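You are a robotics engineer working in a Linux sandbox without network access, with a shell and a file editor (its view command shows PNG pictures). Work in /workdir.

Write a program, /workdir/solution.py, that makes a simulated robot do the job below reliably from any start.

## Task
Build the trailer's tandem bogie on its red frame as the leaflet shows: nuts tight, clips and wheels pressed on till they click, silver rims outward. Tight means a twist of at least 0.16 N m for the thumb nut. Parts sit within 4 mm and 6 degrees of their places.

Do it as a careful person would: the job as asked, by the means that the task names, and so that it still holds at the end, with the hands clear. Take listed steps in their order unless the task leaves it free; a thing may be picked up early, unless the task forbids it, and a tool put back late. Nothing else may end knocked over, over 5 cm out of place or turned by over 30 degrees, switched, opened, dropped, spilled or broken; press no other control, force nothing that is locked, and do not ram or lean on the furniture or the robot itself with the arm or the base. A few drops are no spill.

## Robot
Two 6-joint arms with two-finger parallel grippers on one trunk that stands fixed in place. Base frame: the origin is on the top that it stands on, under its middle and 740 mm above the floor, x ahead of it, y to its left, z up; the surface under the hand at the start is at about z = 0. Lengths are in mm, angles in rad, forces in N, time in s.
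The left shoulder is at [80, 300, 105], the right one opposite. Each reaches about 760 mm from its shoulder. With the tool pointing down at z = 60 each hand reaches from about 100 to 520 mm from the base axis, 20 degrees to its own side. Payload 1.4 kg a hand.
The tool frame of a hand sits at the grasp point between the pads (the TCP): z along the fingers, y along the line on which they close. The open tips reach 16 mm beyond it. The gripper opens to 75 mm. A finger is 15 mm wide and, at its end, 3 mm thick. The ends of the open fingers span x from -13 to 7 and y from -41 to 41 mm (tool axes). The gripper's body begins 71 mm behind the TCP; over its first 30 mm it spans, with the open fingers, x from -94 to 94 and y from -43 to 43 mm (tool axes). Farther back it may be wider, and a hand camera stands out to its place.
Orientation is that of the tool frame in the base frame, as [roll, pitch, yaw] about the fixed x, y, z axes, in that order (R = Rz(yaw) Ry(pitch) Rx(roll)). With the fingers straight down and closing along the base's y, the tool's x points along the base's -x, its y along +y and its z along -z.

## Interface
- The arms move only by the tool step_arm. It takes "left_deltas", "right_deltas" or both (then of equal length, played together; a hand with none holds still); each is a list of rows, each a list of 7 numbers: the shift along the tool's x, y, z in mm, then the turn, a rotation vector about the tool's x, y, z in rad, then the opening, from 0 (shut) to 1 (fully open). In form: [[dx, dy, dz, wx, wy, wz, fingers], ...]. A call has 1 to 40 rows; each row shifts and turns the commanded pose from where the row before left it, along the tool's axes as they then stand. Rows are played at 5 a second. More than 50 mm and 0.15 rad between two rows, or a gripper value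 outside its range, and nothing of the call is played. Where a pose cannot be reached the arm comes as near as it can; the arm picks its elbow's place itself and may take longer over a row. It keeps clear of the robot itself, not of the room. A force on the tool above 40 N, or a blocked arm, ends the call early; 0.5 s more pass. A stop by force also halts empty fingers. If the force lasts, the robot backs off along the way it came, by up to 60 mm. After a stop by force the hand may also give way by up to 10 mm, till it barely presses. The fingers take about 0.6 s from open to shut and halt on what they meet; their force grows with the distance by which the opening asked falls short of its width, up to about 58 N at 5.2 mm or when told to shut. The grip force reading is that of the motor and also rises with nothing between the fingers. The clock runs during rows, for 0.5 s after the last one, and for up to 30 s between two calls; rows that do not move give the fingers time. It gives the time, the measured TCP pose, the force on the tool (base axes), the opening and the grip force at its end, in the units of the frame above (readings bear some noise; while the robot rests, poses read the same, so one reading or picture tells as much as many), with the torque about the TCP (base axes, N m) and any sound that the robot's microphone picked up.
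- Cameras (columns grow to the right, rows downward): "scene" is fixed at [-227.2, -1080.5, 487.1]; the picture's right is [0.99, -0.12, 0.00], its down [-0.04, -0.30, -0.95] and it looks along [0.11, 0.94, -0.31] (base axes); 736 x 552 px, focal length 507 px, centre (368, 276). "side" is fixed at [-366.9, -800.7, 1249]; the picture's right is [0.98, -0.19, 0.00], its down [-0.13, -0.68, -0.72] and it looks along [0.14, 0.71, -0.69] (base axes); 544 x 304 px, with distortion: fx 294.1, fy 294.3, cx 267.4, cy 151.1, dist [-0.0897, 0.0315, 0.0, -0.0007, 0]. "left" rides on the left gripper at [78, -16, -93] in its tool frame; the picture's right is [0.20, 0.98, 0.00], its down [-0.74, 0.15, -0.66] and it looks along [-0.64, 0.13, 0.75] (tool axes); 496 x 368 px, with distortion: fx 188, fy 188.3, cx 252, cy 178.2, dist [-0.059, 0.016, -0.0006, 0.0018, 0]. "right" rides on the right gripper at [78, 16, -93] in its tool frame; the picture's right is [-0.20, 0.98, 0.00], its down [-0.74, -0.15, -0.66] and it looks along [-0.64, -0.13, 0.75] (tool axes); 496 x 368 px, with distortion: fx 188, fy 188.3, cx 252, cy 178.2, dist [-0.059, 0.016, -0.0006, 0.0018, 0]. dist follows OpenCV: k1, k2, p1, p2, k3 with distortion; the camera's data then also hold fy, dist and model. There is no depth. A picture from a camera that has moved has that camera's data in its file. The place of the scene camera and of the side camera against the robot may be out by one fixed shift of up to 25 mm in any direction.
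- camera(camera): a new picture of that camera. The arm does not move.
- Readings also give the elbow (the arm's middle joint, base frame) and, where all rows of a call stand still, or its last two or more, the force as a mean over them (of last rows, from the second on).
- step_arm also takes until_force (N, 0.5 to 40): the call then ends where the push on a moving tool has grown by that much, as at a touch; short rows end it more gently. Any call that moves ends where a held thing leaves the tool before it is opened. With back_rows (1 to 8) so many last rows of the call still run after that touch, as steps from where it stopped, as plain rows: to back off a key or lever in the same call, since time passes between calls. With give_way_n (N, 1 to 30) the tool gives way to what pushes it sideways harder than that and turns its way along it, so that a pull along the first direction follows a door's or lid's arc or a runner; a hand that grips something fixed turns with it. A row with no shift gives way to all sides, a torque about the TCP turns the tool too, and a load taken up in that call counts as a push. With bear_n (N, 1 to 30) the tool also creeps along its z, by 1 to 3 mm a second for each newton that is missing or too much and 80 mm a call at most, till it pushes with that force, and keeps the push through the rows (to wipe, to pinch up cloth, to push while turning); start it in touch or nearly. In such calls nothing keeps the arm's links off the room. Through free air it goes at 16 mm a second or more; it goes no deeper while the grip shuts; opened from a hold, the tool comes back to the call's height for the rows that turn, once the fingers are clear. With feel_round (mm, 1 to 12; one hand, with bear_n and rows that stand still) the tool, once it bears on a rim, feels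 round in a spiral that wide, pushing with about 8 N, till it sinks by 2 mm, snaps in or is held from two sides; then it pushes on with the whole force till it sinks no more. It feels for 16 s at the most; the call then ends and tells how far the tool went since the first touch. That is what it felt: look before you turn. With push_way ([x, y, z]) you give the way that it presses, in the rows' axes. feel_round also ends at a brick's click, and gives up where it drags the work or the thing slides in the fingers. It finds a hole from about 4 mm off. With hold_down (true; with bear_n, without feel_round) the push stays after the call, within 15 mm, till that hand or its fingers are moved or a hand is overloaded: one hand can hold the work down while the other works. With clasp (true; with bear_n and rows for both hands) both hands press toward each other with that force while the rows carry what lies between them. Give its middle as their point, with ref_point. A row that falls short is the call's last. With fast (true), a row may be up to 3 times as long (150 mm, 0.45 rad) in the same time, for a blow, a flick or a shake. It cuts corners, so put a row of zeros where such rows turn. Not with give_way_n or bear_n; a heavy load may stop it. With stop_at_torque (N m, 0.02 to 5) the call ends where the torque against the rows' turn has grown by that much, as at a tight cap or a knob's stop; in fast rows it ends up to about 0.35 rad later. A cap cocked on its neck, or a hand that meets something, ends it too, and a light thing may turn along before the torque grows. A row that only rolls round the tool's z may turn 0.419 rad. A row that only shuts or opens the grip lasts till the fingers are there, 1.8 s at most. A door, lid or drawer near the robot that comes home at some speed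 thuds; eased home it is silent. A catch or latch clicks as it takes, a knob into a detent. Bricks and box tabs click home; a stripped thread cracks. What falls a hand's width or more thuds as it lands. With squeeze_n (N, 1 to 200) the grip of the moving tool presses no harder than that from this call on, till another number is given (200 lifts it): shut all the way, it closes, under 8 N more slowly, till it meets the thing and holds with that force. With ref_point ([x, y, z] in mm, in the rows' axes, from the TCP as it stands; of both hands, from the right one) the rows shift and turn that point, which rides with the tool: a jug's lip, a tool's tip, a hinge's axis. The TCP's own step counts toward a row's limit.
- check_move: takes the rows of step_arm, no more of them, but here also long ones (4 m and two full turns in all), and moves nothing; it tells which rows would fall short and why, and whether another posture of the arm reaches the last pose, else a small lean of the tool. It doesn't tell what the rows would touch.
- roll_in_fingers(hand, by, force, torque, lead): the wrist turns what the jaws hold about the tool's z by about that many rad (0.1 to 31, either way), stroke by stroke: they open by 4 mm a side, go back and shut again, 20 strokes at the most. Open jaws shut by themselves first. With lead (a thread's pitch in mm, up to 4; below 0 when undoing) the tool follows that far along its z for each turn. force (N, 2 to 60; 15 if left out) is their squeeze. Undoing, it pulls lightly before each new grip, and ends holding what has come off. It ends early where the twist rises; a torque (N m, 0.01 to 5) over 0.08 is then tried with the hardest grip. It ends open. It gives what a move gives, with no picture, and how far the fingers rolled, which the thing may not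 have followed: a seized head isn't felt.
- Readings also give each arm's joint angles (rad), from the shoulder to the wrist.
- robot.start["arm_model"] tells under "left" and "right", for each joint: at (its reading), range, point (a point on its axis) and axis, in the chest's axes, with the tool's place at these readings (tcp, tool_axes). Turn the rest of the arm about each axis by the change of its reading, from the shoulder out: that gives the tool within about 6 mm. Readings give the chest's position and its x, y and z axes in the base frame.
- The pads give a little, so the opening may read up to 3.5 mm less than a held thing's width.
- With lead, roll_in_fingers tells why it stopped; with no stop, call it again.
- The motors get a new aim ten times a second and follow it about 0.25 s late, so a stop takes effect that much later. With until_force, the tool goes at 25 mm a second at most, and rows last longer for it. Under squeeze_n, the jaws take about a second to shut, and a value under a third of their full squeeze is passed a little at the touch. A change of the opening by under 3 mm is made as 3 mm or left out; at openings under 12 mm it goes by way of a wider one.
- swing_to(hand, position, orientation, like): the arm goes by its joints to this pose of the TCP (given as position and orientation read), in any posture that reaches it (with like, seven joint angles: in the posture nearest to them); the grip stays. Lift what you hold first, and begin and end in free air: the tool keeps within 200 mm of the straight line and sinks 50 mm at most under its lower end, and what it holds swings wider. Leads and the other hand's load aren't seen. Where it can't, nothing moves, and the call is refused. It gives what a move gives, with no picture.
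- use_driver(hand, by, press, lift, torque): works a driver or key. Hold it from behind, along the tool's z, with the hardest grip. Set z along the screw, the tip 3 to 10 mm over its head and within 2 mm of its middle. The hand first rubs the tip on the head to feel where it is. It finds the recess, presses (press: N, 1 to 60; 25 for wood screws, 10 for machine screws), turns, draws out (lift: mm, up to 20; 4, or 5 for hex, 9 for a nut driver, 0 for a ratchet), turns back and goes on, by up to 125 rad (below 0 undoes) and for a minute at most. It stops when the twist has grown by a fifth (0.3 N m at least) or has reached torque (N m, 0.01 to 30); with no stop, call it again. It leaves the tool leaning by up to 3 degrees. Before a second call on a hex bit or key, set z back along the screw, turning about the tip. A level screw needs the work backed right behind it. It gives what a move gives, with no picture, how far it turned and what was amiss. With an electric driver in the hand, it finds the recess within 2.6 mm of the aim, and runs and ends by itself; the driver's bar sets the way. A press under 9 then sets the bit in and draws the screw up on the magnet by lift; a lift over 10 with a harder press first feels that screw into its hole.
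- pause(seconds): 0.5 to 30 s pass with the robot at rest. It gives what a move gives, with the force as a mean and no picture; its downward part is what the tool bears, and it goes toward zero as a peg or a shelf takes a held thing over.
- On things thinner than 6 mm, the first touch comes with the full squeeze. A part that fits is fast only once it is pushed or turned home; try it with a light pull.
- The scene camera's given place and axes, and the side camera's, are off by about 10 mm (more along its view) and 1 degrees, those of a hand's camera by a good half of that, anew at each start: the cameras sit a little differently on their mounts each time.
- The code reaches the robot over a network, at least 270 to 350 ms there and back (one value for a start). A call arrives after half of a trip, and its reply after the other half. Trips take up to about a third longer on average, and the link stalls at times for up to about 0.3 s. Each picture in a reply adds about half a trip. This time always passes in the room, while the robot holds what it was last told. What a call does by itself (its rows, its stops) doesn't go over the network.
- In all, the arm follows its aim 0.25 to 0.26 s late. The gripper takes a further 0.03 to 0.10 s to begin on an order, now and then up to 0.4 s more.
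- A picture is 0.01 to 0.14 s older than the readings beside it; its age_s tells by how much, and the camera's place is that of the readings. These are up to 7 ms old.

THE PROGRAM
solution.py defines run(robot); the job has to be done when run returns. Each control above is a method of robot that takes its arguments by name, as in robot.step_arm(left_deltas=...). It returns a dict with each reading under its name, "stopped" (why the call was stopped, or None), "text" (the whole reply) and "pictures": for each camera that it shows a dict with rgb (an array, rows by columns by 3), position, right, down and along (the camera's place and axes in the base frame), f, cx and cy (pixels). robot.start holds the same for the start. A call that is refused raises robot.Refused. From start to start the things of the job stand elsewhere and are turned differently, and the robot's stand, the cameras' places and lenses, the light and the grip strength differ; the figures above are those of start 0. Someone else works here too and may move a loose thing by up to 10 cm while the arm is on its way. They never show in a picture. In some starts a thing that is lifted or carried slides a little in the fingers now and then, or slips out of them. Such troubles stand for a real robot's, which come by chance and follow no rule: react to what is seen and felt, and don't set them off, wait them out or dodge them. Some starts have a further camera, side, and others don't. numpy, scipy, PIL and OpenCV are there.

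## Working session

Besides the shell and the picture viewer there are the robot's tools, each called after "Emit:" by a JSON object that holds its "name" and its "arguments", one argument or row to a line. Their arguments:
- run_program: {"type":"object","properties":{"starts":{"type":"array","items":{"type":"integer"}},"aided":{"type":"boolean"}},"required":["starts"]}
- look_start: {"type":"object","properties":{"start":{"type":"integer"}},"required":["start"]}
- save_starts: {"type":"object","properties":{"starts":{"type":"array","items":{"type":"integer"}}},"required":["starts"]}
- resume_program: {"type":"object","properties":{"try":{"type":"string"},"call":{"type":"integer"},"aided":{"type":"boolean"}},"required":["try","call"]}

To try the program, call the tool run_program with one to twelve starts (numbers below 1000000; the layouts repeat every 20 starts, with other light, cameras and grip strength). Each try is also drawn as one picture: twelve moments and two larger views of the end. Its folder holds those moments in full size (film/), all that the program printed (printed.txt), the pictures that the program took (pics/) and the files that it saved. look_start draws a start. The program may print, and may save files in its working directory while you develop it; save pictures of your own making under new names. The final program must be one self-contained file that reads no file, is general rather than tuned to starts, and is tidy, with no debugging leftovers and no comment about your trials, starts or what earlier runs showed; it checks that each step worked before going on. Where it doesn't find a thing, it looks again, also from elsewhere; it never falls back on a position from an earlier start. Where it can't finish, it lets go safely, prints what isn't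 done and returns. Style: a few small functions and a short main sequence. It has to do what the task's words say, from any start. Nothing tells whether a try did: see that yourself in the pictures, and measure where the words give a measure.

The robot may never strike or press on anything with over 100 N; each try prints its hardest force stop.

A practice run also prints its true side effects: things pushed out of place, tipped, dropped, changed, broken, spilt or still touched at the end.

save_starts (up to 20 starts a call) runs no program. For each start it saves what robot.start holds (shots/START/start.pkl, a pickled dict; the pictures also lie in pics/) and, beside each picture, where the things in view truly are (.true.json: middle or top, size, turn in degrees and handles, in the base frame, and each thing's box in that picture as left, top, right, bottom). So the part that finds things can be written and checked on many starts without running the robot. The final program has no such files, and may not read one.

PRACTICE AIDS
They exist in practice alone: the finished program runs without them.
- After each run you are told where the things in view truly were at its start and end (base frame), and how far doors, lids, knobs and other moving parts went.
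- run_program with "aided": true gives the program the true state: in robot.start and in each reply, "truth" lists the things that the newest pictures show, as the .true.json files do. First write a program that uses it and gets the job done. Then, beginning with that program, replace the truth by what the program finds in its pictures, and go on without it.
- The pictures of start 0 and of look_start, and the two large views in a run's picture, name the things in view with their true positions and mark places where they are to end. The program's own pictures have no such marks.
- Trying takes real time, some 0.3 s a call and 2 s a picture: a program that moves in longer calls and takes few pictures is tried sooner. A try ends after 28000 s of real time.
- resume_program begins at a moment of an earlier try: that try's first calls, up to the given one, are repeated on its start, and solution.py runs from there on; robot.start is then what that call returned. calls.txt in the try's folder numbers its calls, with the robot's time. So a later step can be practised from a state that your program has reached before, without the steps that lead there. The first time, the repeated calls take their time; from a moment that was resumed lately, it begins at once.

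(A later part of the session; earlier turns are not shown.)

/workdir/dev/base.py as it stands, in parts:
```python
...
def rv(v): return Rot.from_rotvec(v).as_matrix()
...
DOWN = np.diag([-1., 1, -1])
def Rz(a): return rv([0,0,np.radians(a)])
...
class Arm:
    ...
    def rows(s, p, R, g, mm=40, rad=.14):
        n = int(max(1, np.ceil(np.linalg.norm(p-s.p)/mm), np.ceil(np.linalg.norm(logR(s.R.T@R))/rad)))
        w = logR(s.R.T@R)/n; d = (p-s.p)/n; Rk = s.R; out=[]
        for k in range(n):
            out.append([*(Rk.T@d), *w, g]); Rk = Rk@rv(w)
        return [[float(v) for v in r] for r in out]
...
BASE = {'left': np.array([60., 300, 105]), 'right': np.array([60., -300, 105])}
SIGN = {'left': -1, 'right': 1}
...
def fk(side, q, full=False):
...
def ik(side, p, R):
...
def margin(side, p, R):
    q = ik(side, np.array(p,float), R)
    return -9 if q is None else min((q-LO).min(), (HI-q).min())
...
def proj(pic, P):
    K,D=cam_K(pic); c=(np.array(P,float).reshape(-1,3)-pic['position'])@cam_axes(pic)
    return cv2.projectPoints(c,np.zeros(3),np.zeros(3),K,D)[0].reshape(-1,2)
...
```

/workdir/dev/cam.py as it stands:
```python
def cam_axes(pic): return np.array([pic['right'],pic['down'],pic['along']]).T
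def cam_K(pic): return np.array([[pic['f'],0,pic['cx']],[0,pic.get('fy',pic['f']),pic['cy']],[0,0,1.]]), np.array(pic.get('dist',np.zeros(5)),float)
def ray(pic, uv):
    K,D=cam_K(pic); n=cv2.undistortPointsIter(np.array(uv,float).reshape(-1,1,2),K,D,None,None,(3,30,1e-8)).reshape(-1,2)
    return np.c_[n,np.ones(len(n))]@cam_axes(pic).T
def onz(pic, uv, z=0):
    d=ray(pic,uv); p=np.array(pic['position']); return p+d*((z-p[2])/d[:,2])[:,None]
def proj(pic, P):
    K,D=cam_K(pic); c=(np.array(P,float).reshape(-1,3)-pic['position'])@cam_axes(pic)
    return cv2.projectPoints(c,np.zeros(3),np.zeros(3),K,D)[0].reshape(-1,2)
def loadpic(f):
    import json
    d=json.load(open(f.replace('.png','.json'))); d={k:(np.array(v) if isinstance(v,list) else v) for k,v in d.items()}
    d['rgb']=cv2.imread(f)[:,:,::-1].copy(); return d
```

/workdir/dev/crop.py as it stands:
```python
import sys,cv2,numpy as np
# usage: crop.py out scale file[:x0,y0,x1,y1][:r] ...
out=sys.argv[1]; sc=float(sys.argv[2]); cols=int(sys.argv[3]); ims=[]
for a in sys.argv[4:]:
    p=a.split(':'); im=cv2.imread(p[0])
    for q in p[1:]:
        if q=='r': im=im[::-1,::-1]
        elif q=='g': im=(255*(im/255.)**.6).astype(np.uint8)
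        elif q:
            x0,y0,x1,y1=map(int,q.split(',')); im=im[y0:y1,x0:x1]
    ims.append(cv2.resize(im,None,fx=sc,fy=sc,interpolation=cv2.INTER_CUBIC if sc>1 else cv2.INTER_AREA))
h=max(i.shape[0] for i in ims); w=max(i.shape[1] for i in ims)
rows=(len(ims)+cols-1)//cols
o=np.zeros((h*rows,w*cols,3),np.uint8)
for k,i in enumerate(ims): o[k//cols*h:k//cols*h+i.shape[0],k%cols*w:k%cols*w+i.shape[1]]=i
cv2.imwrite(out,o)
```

View /workdir/dev/v.png

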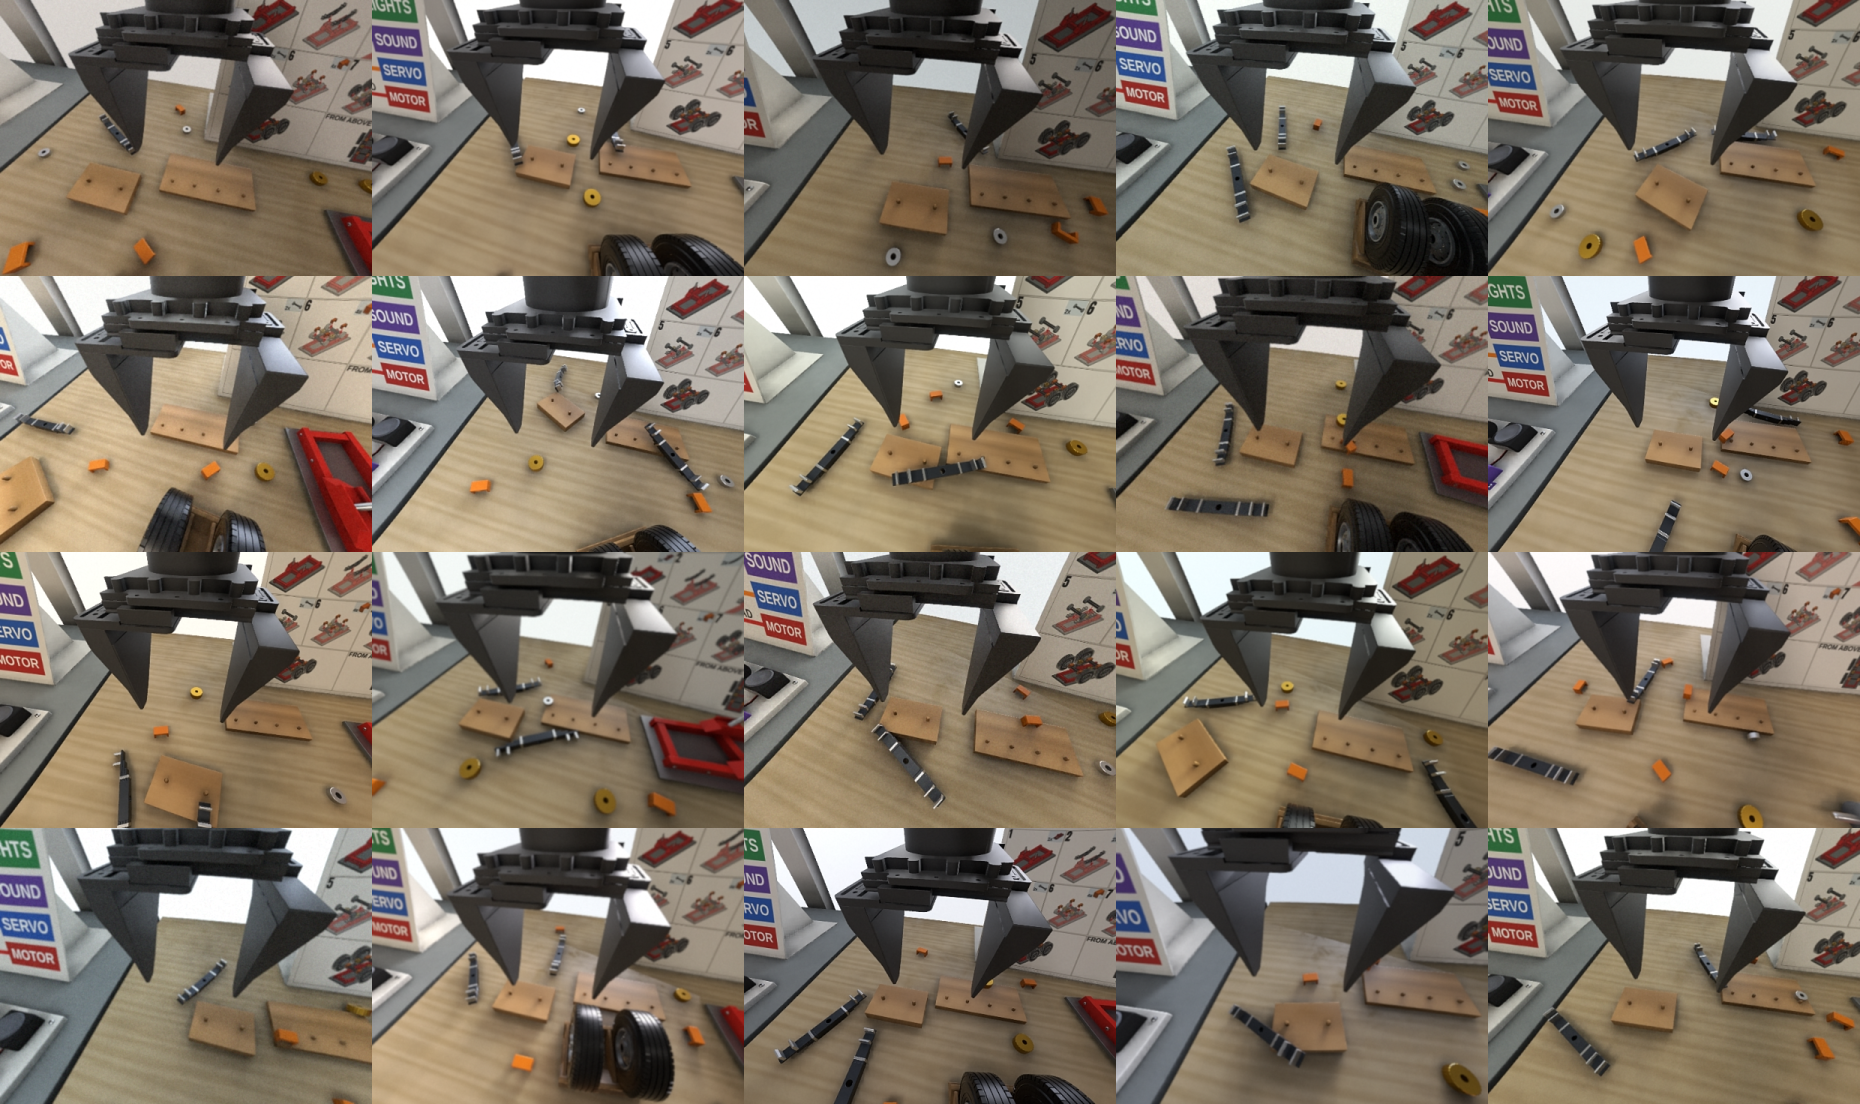

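```bash
cd /workdir; python3 dev/crop.py dev/v.png 0.7 4 $(for s in 1 2 3 5 6 8 10 11 13 14 15 19; do echo shots/$s/pics/000_right.png:r; done); python3 - <<'E'
import json,glob,numpy as np
names={}
for s in range(20):
    th={}
    for f in glob.glob(f'shots/{s}/pics/*.true.json'):
        for t in json.load(open(f))['things']:
            th[(t['name'],tuple(t['centre']))]=t
    for t in th.values():
        names.setdefault(t['name'],set()).add((tuple(t['size']),set(t)-{'name','centre','size','yaw','tilt','foot_top_z','box'} and str(t) or ''))
    print(s,[(t['name'][-6:],int(t['foot_top_z'][0]),t['tilt']) for t in th.values() if t['name']!='trailer wheel' and (t['foot_top_z'][0]>0 or t['tilt'])], [int(t['yaw']) for t in sorted(th.values(),key=lambda t:t['centre'][1]) if t['name']=='trailer wheel'])
print(names)
E
```

```text
0 [('axle', 7, 0)] [-105, -105, -96, -96]
1 [('spring', -5, 8), ('spring', -4, 7), ('axle', 7, 0)] [-113, -113, -77, -77]
2 [('axle', 7, 0), ('e clip', 0, 90)] [-115, -115, -64, -64]
3 [] [-79, -79, -95, -95]
4 [('axle', 7, 0)] [-91, -91, -91, -91]
5 [('spring', 0, 90)] [-121, -121, -95, -95]
6 [('spring', -4, 55), ('spring', -9, 22), ('axle', 7, 0), ('axle', 7, 0)] [-91, -91, -64, -64]
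7 [('spring', 1, 13)] [-104, -104, -82, -82]
8 [('axle', 7, 0), ('mb nut', 10, 0), ('e clip', 10, 0)] [-57, -57, -91, -91]
9 [('spring', 0, 90), ('axle', 7, 0), ('axle', 7, 0), ('e clip', 10, 0)] [-87, -87, -107, -107]
10 [('spring', 0, 90), ('spring', -5, 8)] [-65, -65, -73, -73]
11 [('washer', 10, 0), ('spring', 0, 90)] [-102, -102, -90, -90]
12 [('spring', -3, 23), ('e clip', 10, 0)] [-59, -59, -105, -105]
13 [('axle', 7, 0), ('axle', 7, 0)] [-73, -73, -86, -86]
14 [('washer', -3, 90), ('spring', -3, 5), ('e clip', 10, 0)] [-74, -74, -117, -117]
15 [('axle', 7, 0), ('axle', 7, 0), ('mb nut', 0, 38), ('e clip', 10, 0)] [-71, -71, -67, -67]
16 [] [-96, -96, -84, -84]
17 [('mb nut', 10, 0)] [-101, -101, -83, -83]
18 [('spring', -9, 22), ('e clip', 10, 0)] [-90, -90, -90, -90]
19 [('washer', 10, 0), ('spring', -2, 3)] [-107, -107, -122, -122]
{'bogie frame': {((110.0, 250.0, 70.0), '')}, 'leaf spring': {((14.0, 128.0, 22.0), '')}, 'clamp washer': {((18.0, 18.0, 8.0), '')}, 'axle': {((120.0, 32.0, 32.0), '')}, 'thumb nut': {((25.0, 25.0, 11.0), '')}, 'trailer wheel': {((86.0, 86.0, 26.0), '')}, 'axle clip': {((14.0, 24.0, 15.0), '')}, 'spring rest': {((90.0, 60.0, 24.0), '')}, 'axle rest': {((70.0, 80.0, 26.0), '')}, 'wheel cradle': {((100.0, 80.0, 22.0), '')}, 'peg board': {((150.0, 72.0, 16.0), '')}, 'model fire extinguisher': {((14.0, 14.0, 43.0), '')}}
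```

View /workdir/dev/v.png

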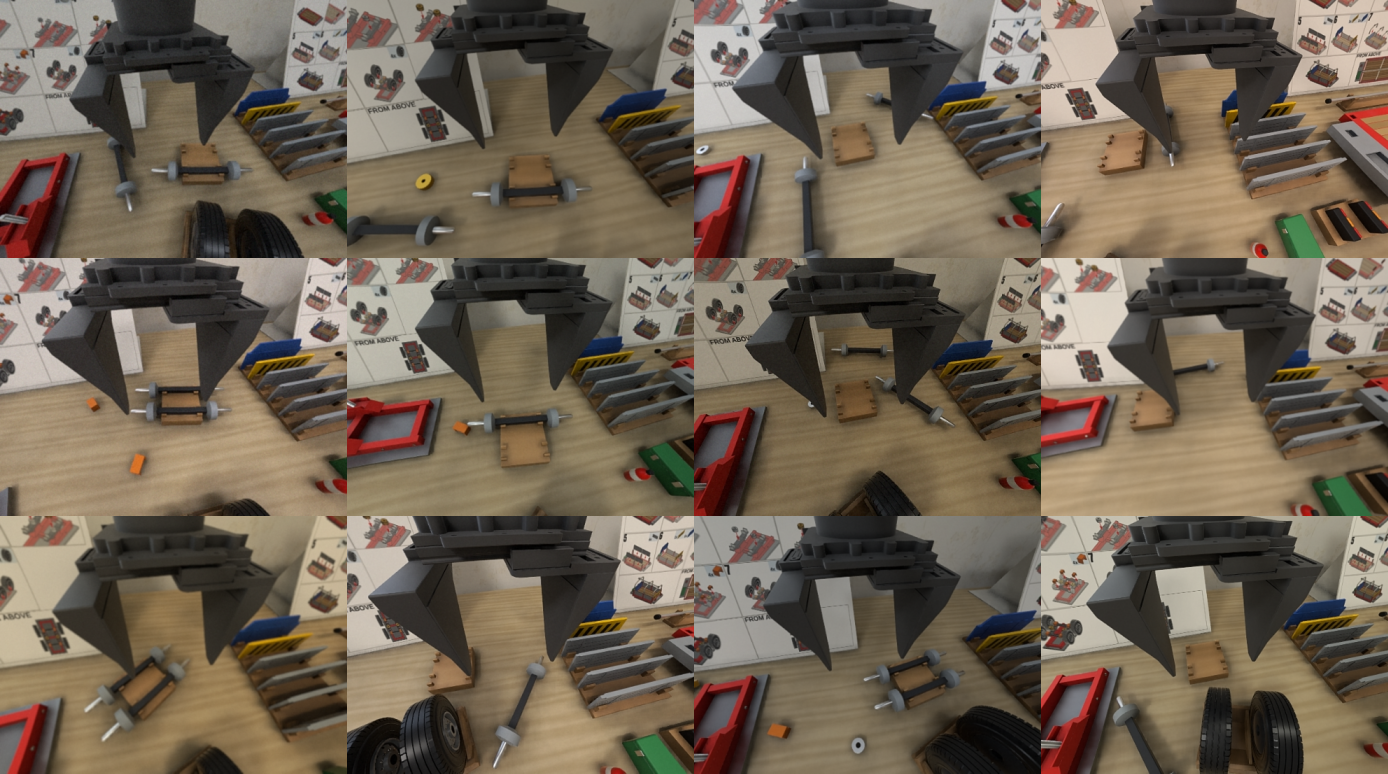

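```bash
cd /workdir; cat > dev/xarm.py <<'E'
LOG=[]
CAMP={'left':np.array([78,-16,-93.]),'right':np.array([78,16,-93.])}
CAMR={'left':Rot.from_euler('xyz',[-41.08,0,78.3],degrees=True).as_matrix(),'right':Rot.from_euler('xyz',[-41.08,0,101.7],degrees=True).as_matrix()}
class JArm(Arm):
    def q(s): return np.delete(s.last[s.side+'_joint angles'],2)
    def path(s,poses,g=None,**kw):
        g=s.g if g is None else g; rows=[]
        for p,R in poses:
            rows+=s.rows(p,R,g,45,.14); s.p,s.R=p,R
        s.g=g
        for k in range(0,len(rows),40):
            s.last=s.r.step_arm(**{s.side+'_deltas':rows[k:k+40]},**kw)
            if s.last['stopped'] or any('short' in str(v) for k_,v in s.last.items() if k_=='text'): print('!!',s.last['stopped'],[l for l in s.last['text'].split('\n') if 'short' in l])
        LOG.append(('move',s.side,s.p,s.R,{k:v for k,v in s.last.items() if k not in('pictures','text','truth')}))
        return s.last
    def jpath(s,q1):
        q0=ik(s.side,s.p,s.R); n=int(np.ceil(np.abs(q1-q0).max()/.09))+1
        return [fk(s.side,q0+(q1-q0)*t) for t in np.linspace(0,1,n+1)[1:]]
    def jgo(s,q1,g=None): return s.path(s.jpath(q1),g)
    def shot(s,tag=''):
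        pic=s.r.camera(camera=s.side)['pictures'][s.side]
        LOG.append(('pic',s.side,tag,pic,{k:v for k,v in s.last.items() if k not in('pictures','text','truth')}))
        return pic
def save(): pickle.dump(LOG,open('log.pkl','wb'))
def campix(side,p,R,P):
    c=CAMR[side].T@(R.T@(P-p)-CAMP[side]); return np.array([252+188*c[0]/c[2],178+188*c[1]/c[2]]),c[2]
E
cat > dev/e1.py <<'E'
def run(robot):
    L, R = JArm(robot,'left'), JArm(robot,'right')
    F=np.array([t for t in robot.start['truth'] if t['name']=='bogie frame'][0]['centre']); F[2]=20
    rng=np.random.default_rng(1)
    park={s:ik(s,np.array([170,-SIGN[s]*440,160.]),Rz(-SIGN[s]*50)@DOWN) for s in BASE}
    for A in (L,R):
        A.jgo(ik(A.side,np.array([300,-SIGN[A.side]*300,150.]),DOWN)); A.jgo(park[A.side])
        for g in (1,.75,.5,.25,0):
            A.path([(A.p,A.R)],g); A.path([(A.p,A.R)]); A.shot('finger')
        A.path([(A.p,A.R)],1)
    for A in (R,L):
        A.jgo(ik(A.side,np.array([300,-SIGN[A.side]*300,150.]),DOWN))
        n=0
        for it in range(200000):
            p=F+[rng.uniform(-150,150),rng.uniform(-150,150),rng.uniform(70,200)]
            M=rv([*rng.normal(0,.25,2),0])@Rz(rng.uniform(-180,180))@DOWN
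            uv,d=campix(A.side,p,M,F)
            if d<0 or abs(uv[0]-252)>90 or not 60<uv[1]<130 or margin(A.side,p,M)<.05 or p[0]>480: continue
            if p[2]<125 and np.linalg.norm((p-F)[:2])>45: continue
            q=ik(A.side,p,M); P=A.jpath(q)
            if min(a[2] for a,b in P)<min(120,p[2],A.p[2])-3 or max(a[0] for a,b in P)>490 or min(-SIGN[A.side]*a[1] for a,b in P)<-200: continue
            A.path(P); A.shot('frame'); n+=1
            if n==24: break
        A.path([(A.p+[0,0,10],A.R)]) if A.p[2]<120 else 0
        A.jgo(ik(A.side,np.array([300,-SIGN[A.side]*300,150.]),DOWN)); A.jgo(park[A.side])
    save()
E
cat dev/xlib.py dev/kin.py dev/cam.py dev/xarm.py > dev/base.py; cat dev/base.py dev/e1.py > solution.py
```

```text
(no output)
```

Emit:
{"name": "run_program", "arguments": {
  "starts": [0,7],
  "aided": true
}}

```text
start 0: the program ran to its end; ended at 300 s after 139 calls; force stops 0; side effects: none; picture: runs/004_start0/film.png
truly, at the start (base frame, mm): bogie frame middle [296.0, -6.0, 35.0], turned -89.0 degrees; leaf spring middle [484.0, 436.0, 11.0], turned 146.0 degrees; clamp washer middle [536.0, 302.0, 4.0], turned 71.0 degrees; leaf spring middle [263.0, 142.0, 11.0], turned 58.0 degrees; clamp washer middle [412.0, 546.0, 4.0], turned 48.0 degrees; axle middle [236.0, -311.0, 16.0], turned -2.0 degrees; axle middle [444.0, -175.0, 23.0], turned -95.0 degrees; thumb nut middle [477.0, 40.0, 6.0], turned -29.0 degrees; thumb nut middle [482.0, -54.0, 6.0], turned 23.0 degrees; trailer wheel middle [243.0, 324.0, 50.0], turned -96.0 degrees; trailer wheel middle [259.0, -117.0, 50.0], turned -105.0 degrees; trailer wheel middle [237.0, 267.0, 50.0], turned -96.0 degrees; trailer wheel middle [244.0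, -173.0, 50.0], turned -105.0 degrees; axle clip middle [316.0, 315.0, 7.0], turned -34.0 degrees; axle clip middle [223.0, 420.0, 7.0], turned -148.0 degrees; axle clip middle [598.0, 330.0, 7.0], turned 138.0 degrees
truly, at the end (base frame, mm): bogie frame middle [296.0, -6.0, 35.0], turned -89.0 degrees; leaf spring middle [484.0, 436.0, 11.0], turned 146.0 degrees; leaf spring middle [263.0, 142.0, 11.0], turned 58.0 degrees; axle middle [236.0, -311.0, 16.0], turned -2.0 degrees; axle middle [444.0, -175.0, 23.0], turned -95.0 degrees; thumb nut middle [477.0, 40.0, 6.0], turned -29.0 degrees; thumb nut middle [482.0, -54.0, 6.0], turned 23.0 degrees; trailer wheel middle [243.0, 324.0, 50.0], turned -96.0 degrees; trailer wheel middle [259.0, -117.0, 50.0], turned 165.0 degrees; trailer wheel middle [237.0, 267.0, 50.0], turned -96.0 degrees; trailer wheel middle [244.0, -173.0, 50.0], turned -110.0 degrees; axle clip middle [223.0, 420.0, 7.0], turned -148.0 degrees; model toolbox middle [235.0, -438.0, 16.0], turned -90.0 degrees; tail lamp middle [242.0, -500.0, 20.0], turned -90.0 degrees; model fire extinguisher middle [240.0, -385.0, 22.0], turned -90.0 degrees; tail lamp middle [242.0, -540.0, 20.0], turned -90.0 degrees

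start 7: the program crashed; ended at 0 s after 1 calls; force stops 0; side effects: none; picture: runs/004_start7/film.png
truly, at the start (base frame, mm): bogie frame middle [277.0, -17.0, 35.0], turned -93.0 degrees; leaf spring middle [377.0, 275.0, 26.0], turned 22.0 degrees; clamp washer middle [108.0, 116.0, 4.0], turned 87.0 degrees; leaf spring middle [376.0, 441.0, 11.0], turned -105.0 degrees; clamp washer middle [581.0, 263.0, 4.0], turned 19.0 degrees; axle middle [384.0, -119.0, 16.0], turned 179.0 degrees; axle middle [271.0, -308.0, 16.0], turned -146.0 degrees; thumb nut middle [462.0, 54.0, 6.0], turned -147.0 degrees; trailer wheel middle [262.0, 249.0, 50.0], turned -82.0 degrees; trailer wheel middle [163.0, -136.0, 50.0], turned -104.0 degrees; trailer wheel middle [270.0, 192.0, 50.0], turned -82.0 degrees; trailer wheel middle [149.0, -192.0, 50.0], turned -104.0 degrees; axle clip middle [530.0, 306.0, 7.0], turned -157.0 degrees; axle clip middle [485.0, 154.0, 7.0], turned 147.0 degrees; axle clip middle [454.0, 353.0, 7.0], turned -52.0 degrees; axle clip middle [280.0, -134.0, 7.0], turned -20.0 degrees
truly, at the end (base frame, mm): bogie frame middle [277.0, -17.0, 35.0], turned -93.0 degrees; leaf spring middle [377.0, 275.0, 26.0], turned 22.0 degrees; clamp washer middle [108.0, 116.0, 4.0], turned 87.0 degrees; leaf spring middle [376.0, 441.0, 11.0], turned -105.0 degrees; clamp washer middle [581.0, 263.0, 4.0], turned 19.0 degrees; axle middle [384.0, -119.0, 16.0], turned 179.0 degrees; axle middle [271.0, -308.0, 16.0], turned -146.0 degrees; thumb nut middle [462.0, 54.0, 6.0], turned -147.0 degrees; trailer wheel middle [262.0, 249.0, 50.0], turned -82.0 degrees; trailer wheel middle [163.0, -136.0, 50.0], turned -104.0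 degrees; trailer wheel middle [270.0, 192.0, 50.0], turned -82.0 degrees; trailer wheel middle [149.0, -192.0, 50.0], turned -104.0 degrees; axle clip middle [530.0, 306.0, 7.0], turned -157.0 degrees; axle clip middle [485.0, 154.0, 7.0], turned 147.0 degrees; axle clip middle [454.0, 353.0, 7.0], turned -52.0 degrees; axle clip middle [280.0, -134.0, 7.0], turned -20.0 degrees
Traceback (most recent call last):
  File "solution.py", line 109, in run
    A.jgo(ik(A.side,np.array([300,-SIGN[A.side]*300,150.]),DOWN)); A.jgo(park[A.side])
    ~~~~~^^^^^^^^^^^^^^^^^^^^^^^^^^^^^^^^^^^^^^^^^^^^^^^^^^^^^^^^
  File "solution.py", line 95, in jgo
    def jgo(s,q1,g=None): return s.path(s.jpath(q1),g)
                                 ~~~~~~^^^^^^^^^^^^^^^
  File "solution.py", line 88, in path
    s.last=s.r.step_arm(**{s.side+'_deltas':rows[k:k+40]},**kw)
           ~~~~~~~~~~~~^^^^^^^^^^^^^^^^^^^^^^^^^^^^^^^^^^^^^^^^
Refused: 1.0013333333333332 is not a number from 0 to 1
```

```bash
cd /workdir; cat runs/004_start0/printed.txt | head; cat > dev/t.py <<'E'
from base import *
LOG=pickle.load(open('runs/004_start0/log.pkl','rb'))
E=[]
for l in LOG:
    if l[0]=='move':
        side=l[1]; qc=ik(side,l[2],l[3]); q=np.delete(l[4][side+'_joint angles'],2)
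        E.append(np.r_[np.array(l[4][side+'_position'])-l[2],np.degrees(q-qc),l[4][side+'_force']])
E=np.array(E); print(E[::4]); print(E.mean(0),E.std(0))
ims=[l[3]['rgb'][::-1,::-1,::-1] for l in LOG if l[0]=='pic']
cv2.imwrite('dev/v.png',np.vstack([np.hstack([ims[k] for k in r]) for r in ((0,2,4),(5,7,9),(12,15,40))]))
E
python3 dev/t.py
```

```text
[[ 3.5  -1.8   0.4   0.17  1.03 -1.21  0.44 -0.27  0.29  3.    0.    1.8 ]
 [ 0.8   1.8  -2.1   0.08  0.21  0.24 -0.65  0.3  -0.13  1.5   1.2   1.4 ]
 [ 0.6   1.4  -2.    0.08  0.21  0.24 -0.54  0.18 -0.13  1.9   0.8   1.1 ]
 [ 0.6   1.1  -2.1   0.2   0.21  0.24 -0.54  0.18 -0.01  1.    0.4   1.7 ]
 [ 1.8  -2.9  -0.4   0.08  0.32 -0.22 -0.54  0.18  0.1   1.4  -0.7   1.4 ]
 [ 1.6  -2.6  -0.4   0.08  0.21 -0.16 -0.54  0.18 -0.01  0.8  -0.8   0.8 ]
 [ 1.4  -2.5  -0.5   0.08  0.21 -0.16 -0.54  0.18 -0.01  1.2  -0.8   1.3 ]
 [-4.44 -1.66 -1.22  0.14 -0.28  0.52  0.55 -0.24  1.04 -2.3  -3.2  -2.5 ]
 [-0.44  0.25 -1.84  0.25  0.54 -0.5   0.51  0.34  0.4   1.9   1.    0.6 ]
 [ 2.55  0.24 -0.16 -0.7   0.71 -0.38  0.11 -0.78 -0.75  4.1   0.9   2.4 ]
 [-1.38 -1.6   0.96  0.19 -0.51  0.5  -0.02  0.5   0.43 -3.3  -3.5  -3.4 ]
 [ 4.41  2.37 -1.26 -0.14  0.76 -0.66 -0.41  0.5   0.39  1.1   2.3   2.6 ]
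 [ 2.17  3.64 -3.1   0.48  0.62 -0.05 -0.6   0.72  0.78  1.4   1.3   1.1 ]
 [ 1.1   2.1  -2.3   0.4   0.22  0.28 -0.48 -0.1  -0.11  1.7   1.2  -1.6 ]
 [-1.14 -1.17  0.2   0.3   0.3  -0.39  0.49  0.13  1.    2.3  -0.3   2.6 ]
 [-1.23 -1.82 -1.05  0.41  0.34 -0.13  0.18 -0.09 -0.46  2.1  -2.    1.9 ]
 [-0.89  3.2  -0.   -0.44 -0.81  1.11 -0.47 -0.47 -0.86 -1.8   3.6  -1.9 ]
 [-1.31  1.94  1.21 -0.25 -1.24  1.75 -1.13 -0.6  -0.46 -3.6   3.4  -1.9 ]
 [ 0.68 -0.13 -1.01  0.06  0.22 -0.06 -0.05  0.41  0.23  1.7  -1.8   1.7 ]
 [ 0.65 -1.56 -3.28 -0.15  0.92 -0.5   0.2  -0.36 -0.55  0.7  -2.8   1.5 ]
 [ 4.    1.8  -4.7   0.6   0.38  0.64 -1.46  0.13  0.5   1.9   1.7   0.9 ]]
[ 0.64  0.05 -1.05  0.01  0.1   0.16 -0.31  0.09  0.    0.54  0.1   0.3 ] [2.12 2.1  1.94 0.3  0.58 0.64 0.46 0.4  0.41 2.03 2.12 1.76]
```

View /workdir/dev/v.png

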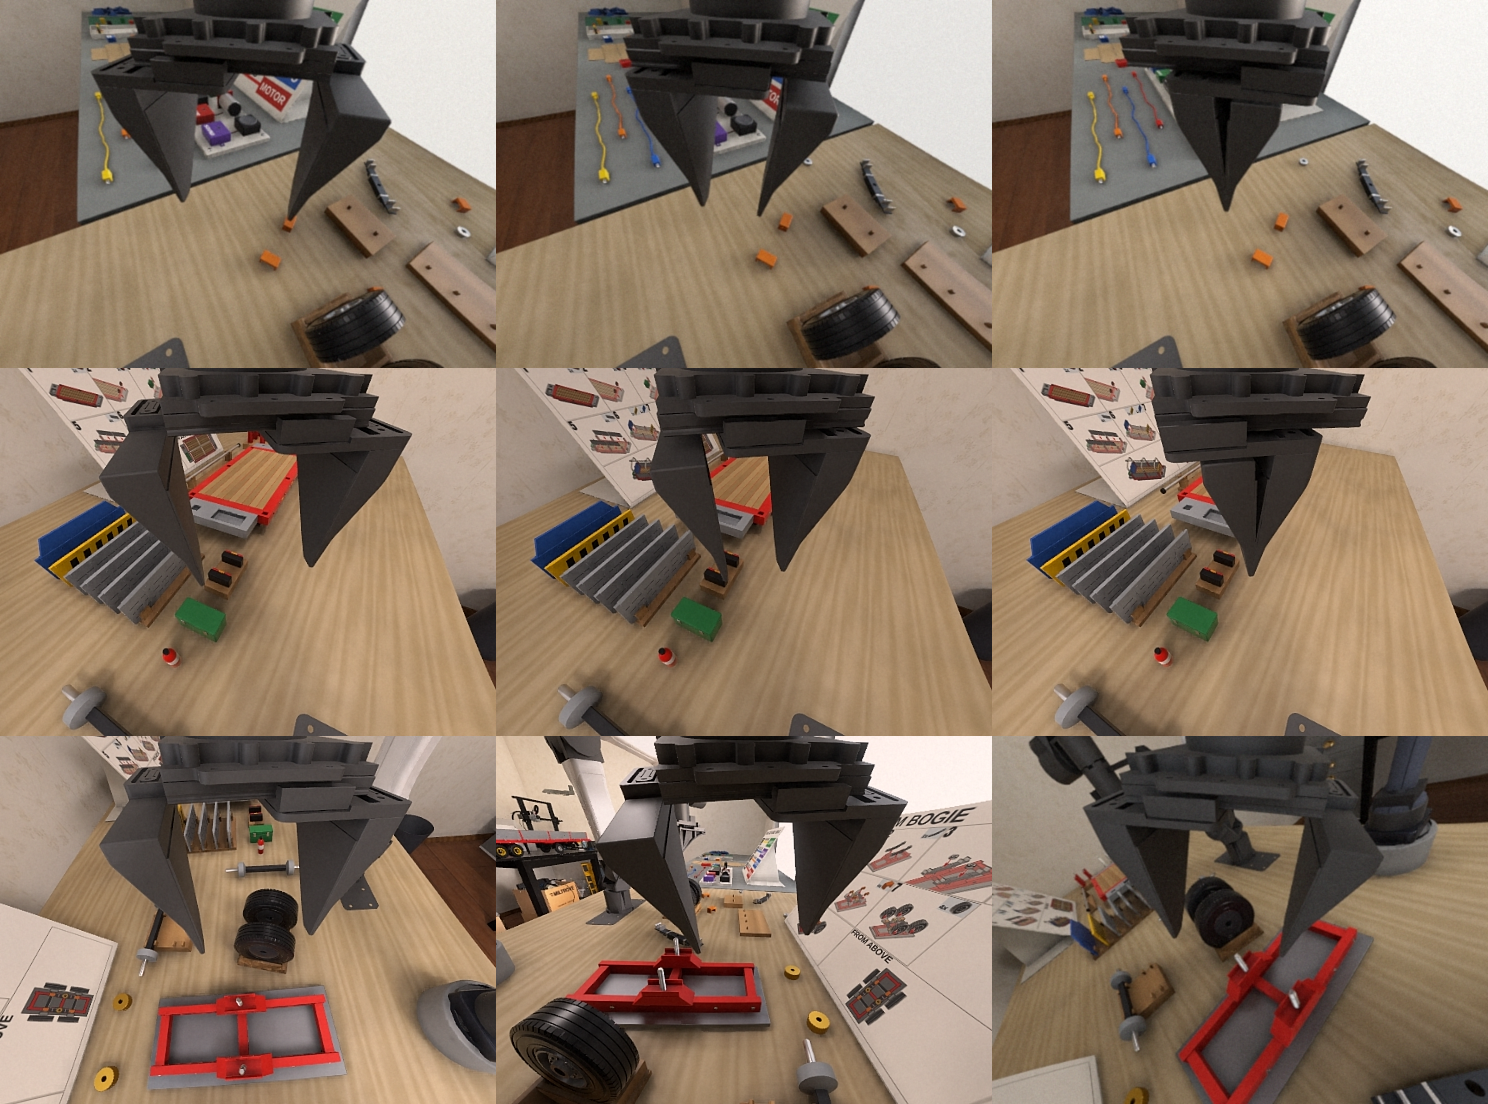

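```bash
cd /workdir; cat > dev/t.py <<'E'
from base import *
LOG=pickle.load(open('runs/004_start0/log.pkl','rb'))
P=[l for l in LOG if l[0]=='pic']
F=np.array([296,-6,40.])
d=[(np.linalg.norm(l[3]['position']-F),k) for k,l in enumerate(P) if l[2]=='frame' and l[1]=='right']
d.sort(); print(d[:8])
ims=[]
for _,k in d[:6]:
    pic=P[k][3]; uv=proj(pic,F)[0].astype(int)
    im=cv2.copyMakeBorder(pic['rgb'],200,200,200,200,0)[uv[1]+200-60:uv[1]+200+60,uv[0]+200-100:uv[0]+200+100]
    ims.append(cv2.resize(im[::-1,::-1,::-1],None,fx=4,fy=4,interpolation=cv2.INTER_CUBIC))
cv2.imwrite('dev/v.png',np.vstack([np.hstack(ims[k:k+2]) for k in (0,2,4)]))
E
python3 dev/t.py
```

```text
[(np.float64(169.69366517345307), 33), (np.float64(201.99742572617106), 13), (np.float64(203.90414414621395), 16), (np.float64(207.91871007679902), 24), (np.float64(218.4672515504326), 32), (np.float64(218.71447140049972), 11), (np.float64(218.906920859072), 20), (np.float64(227.83660812081976), 28)]
```

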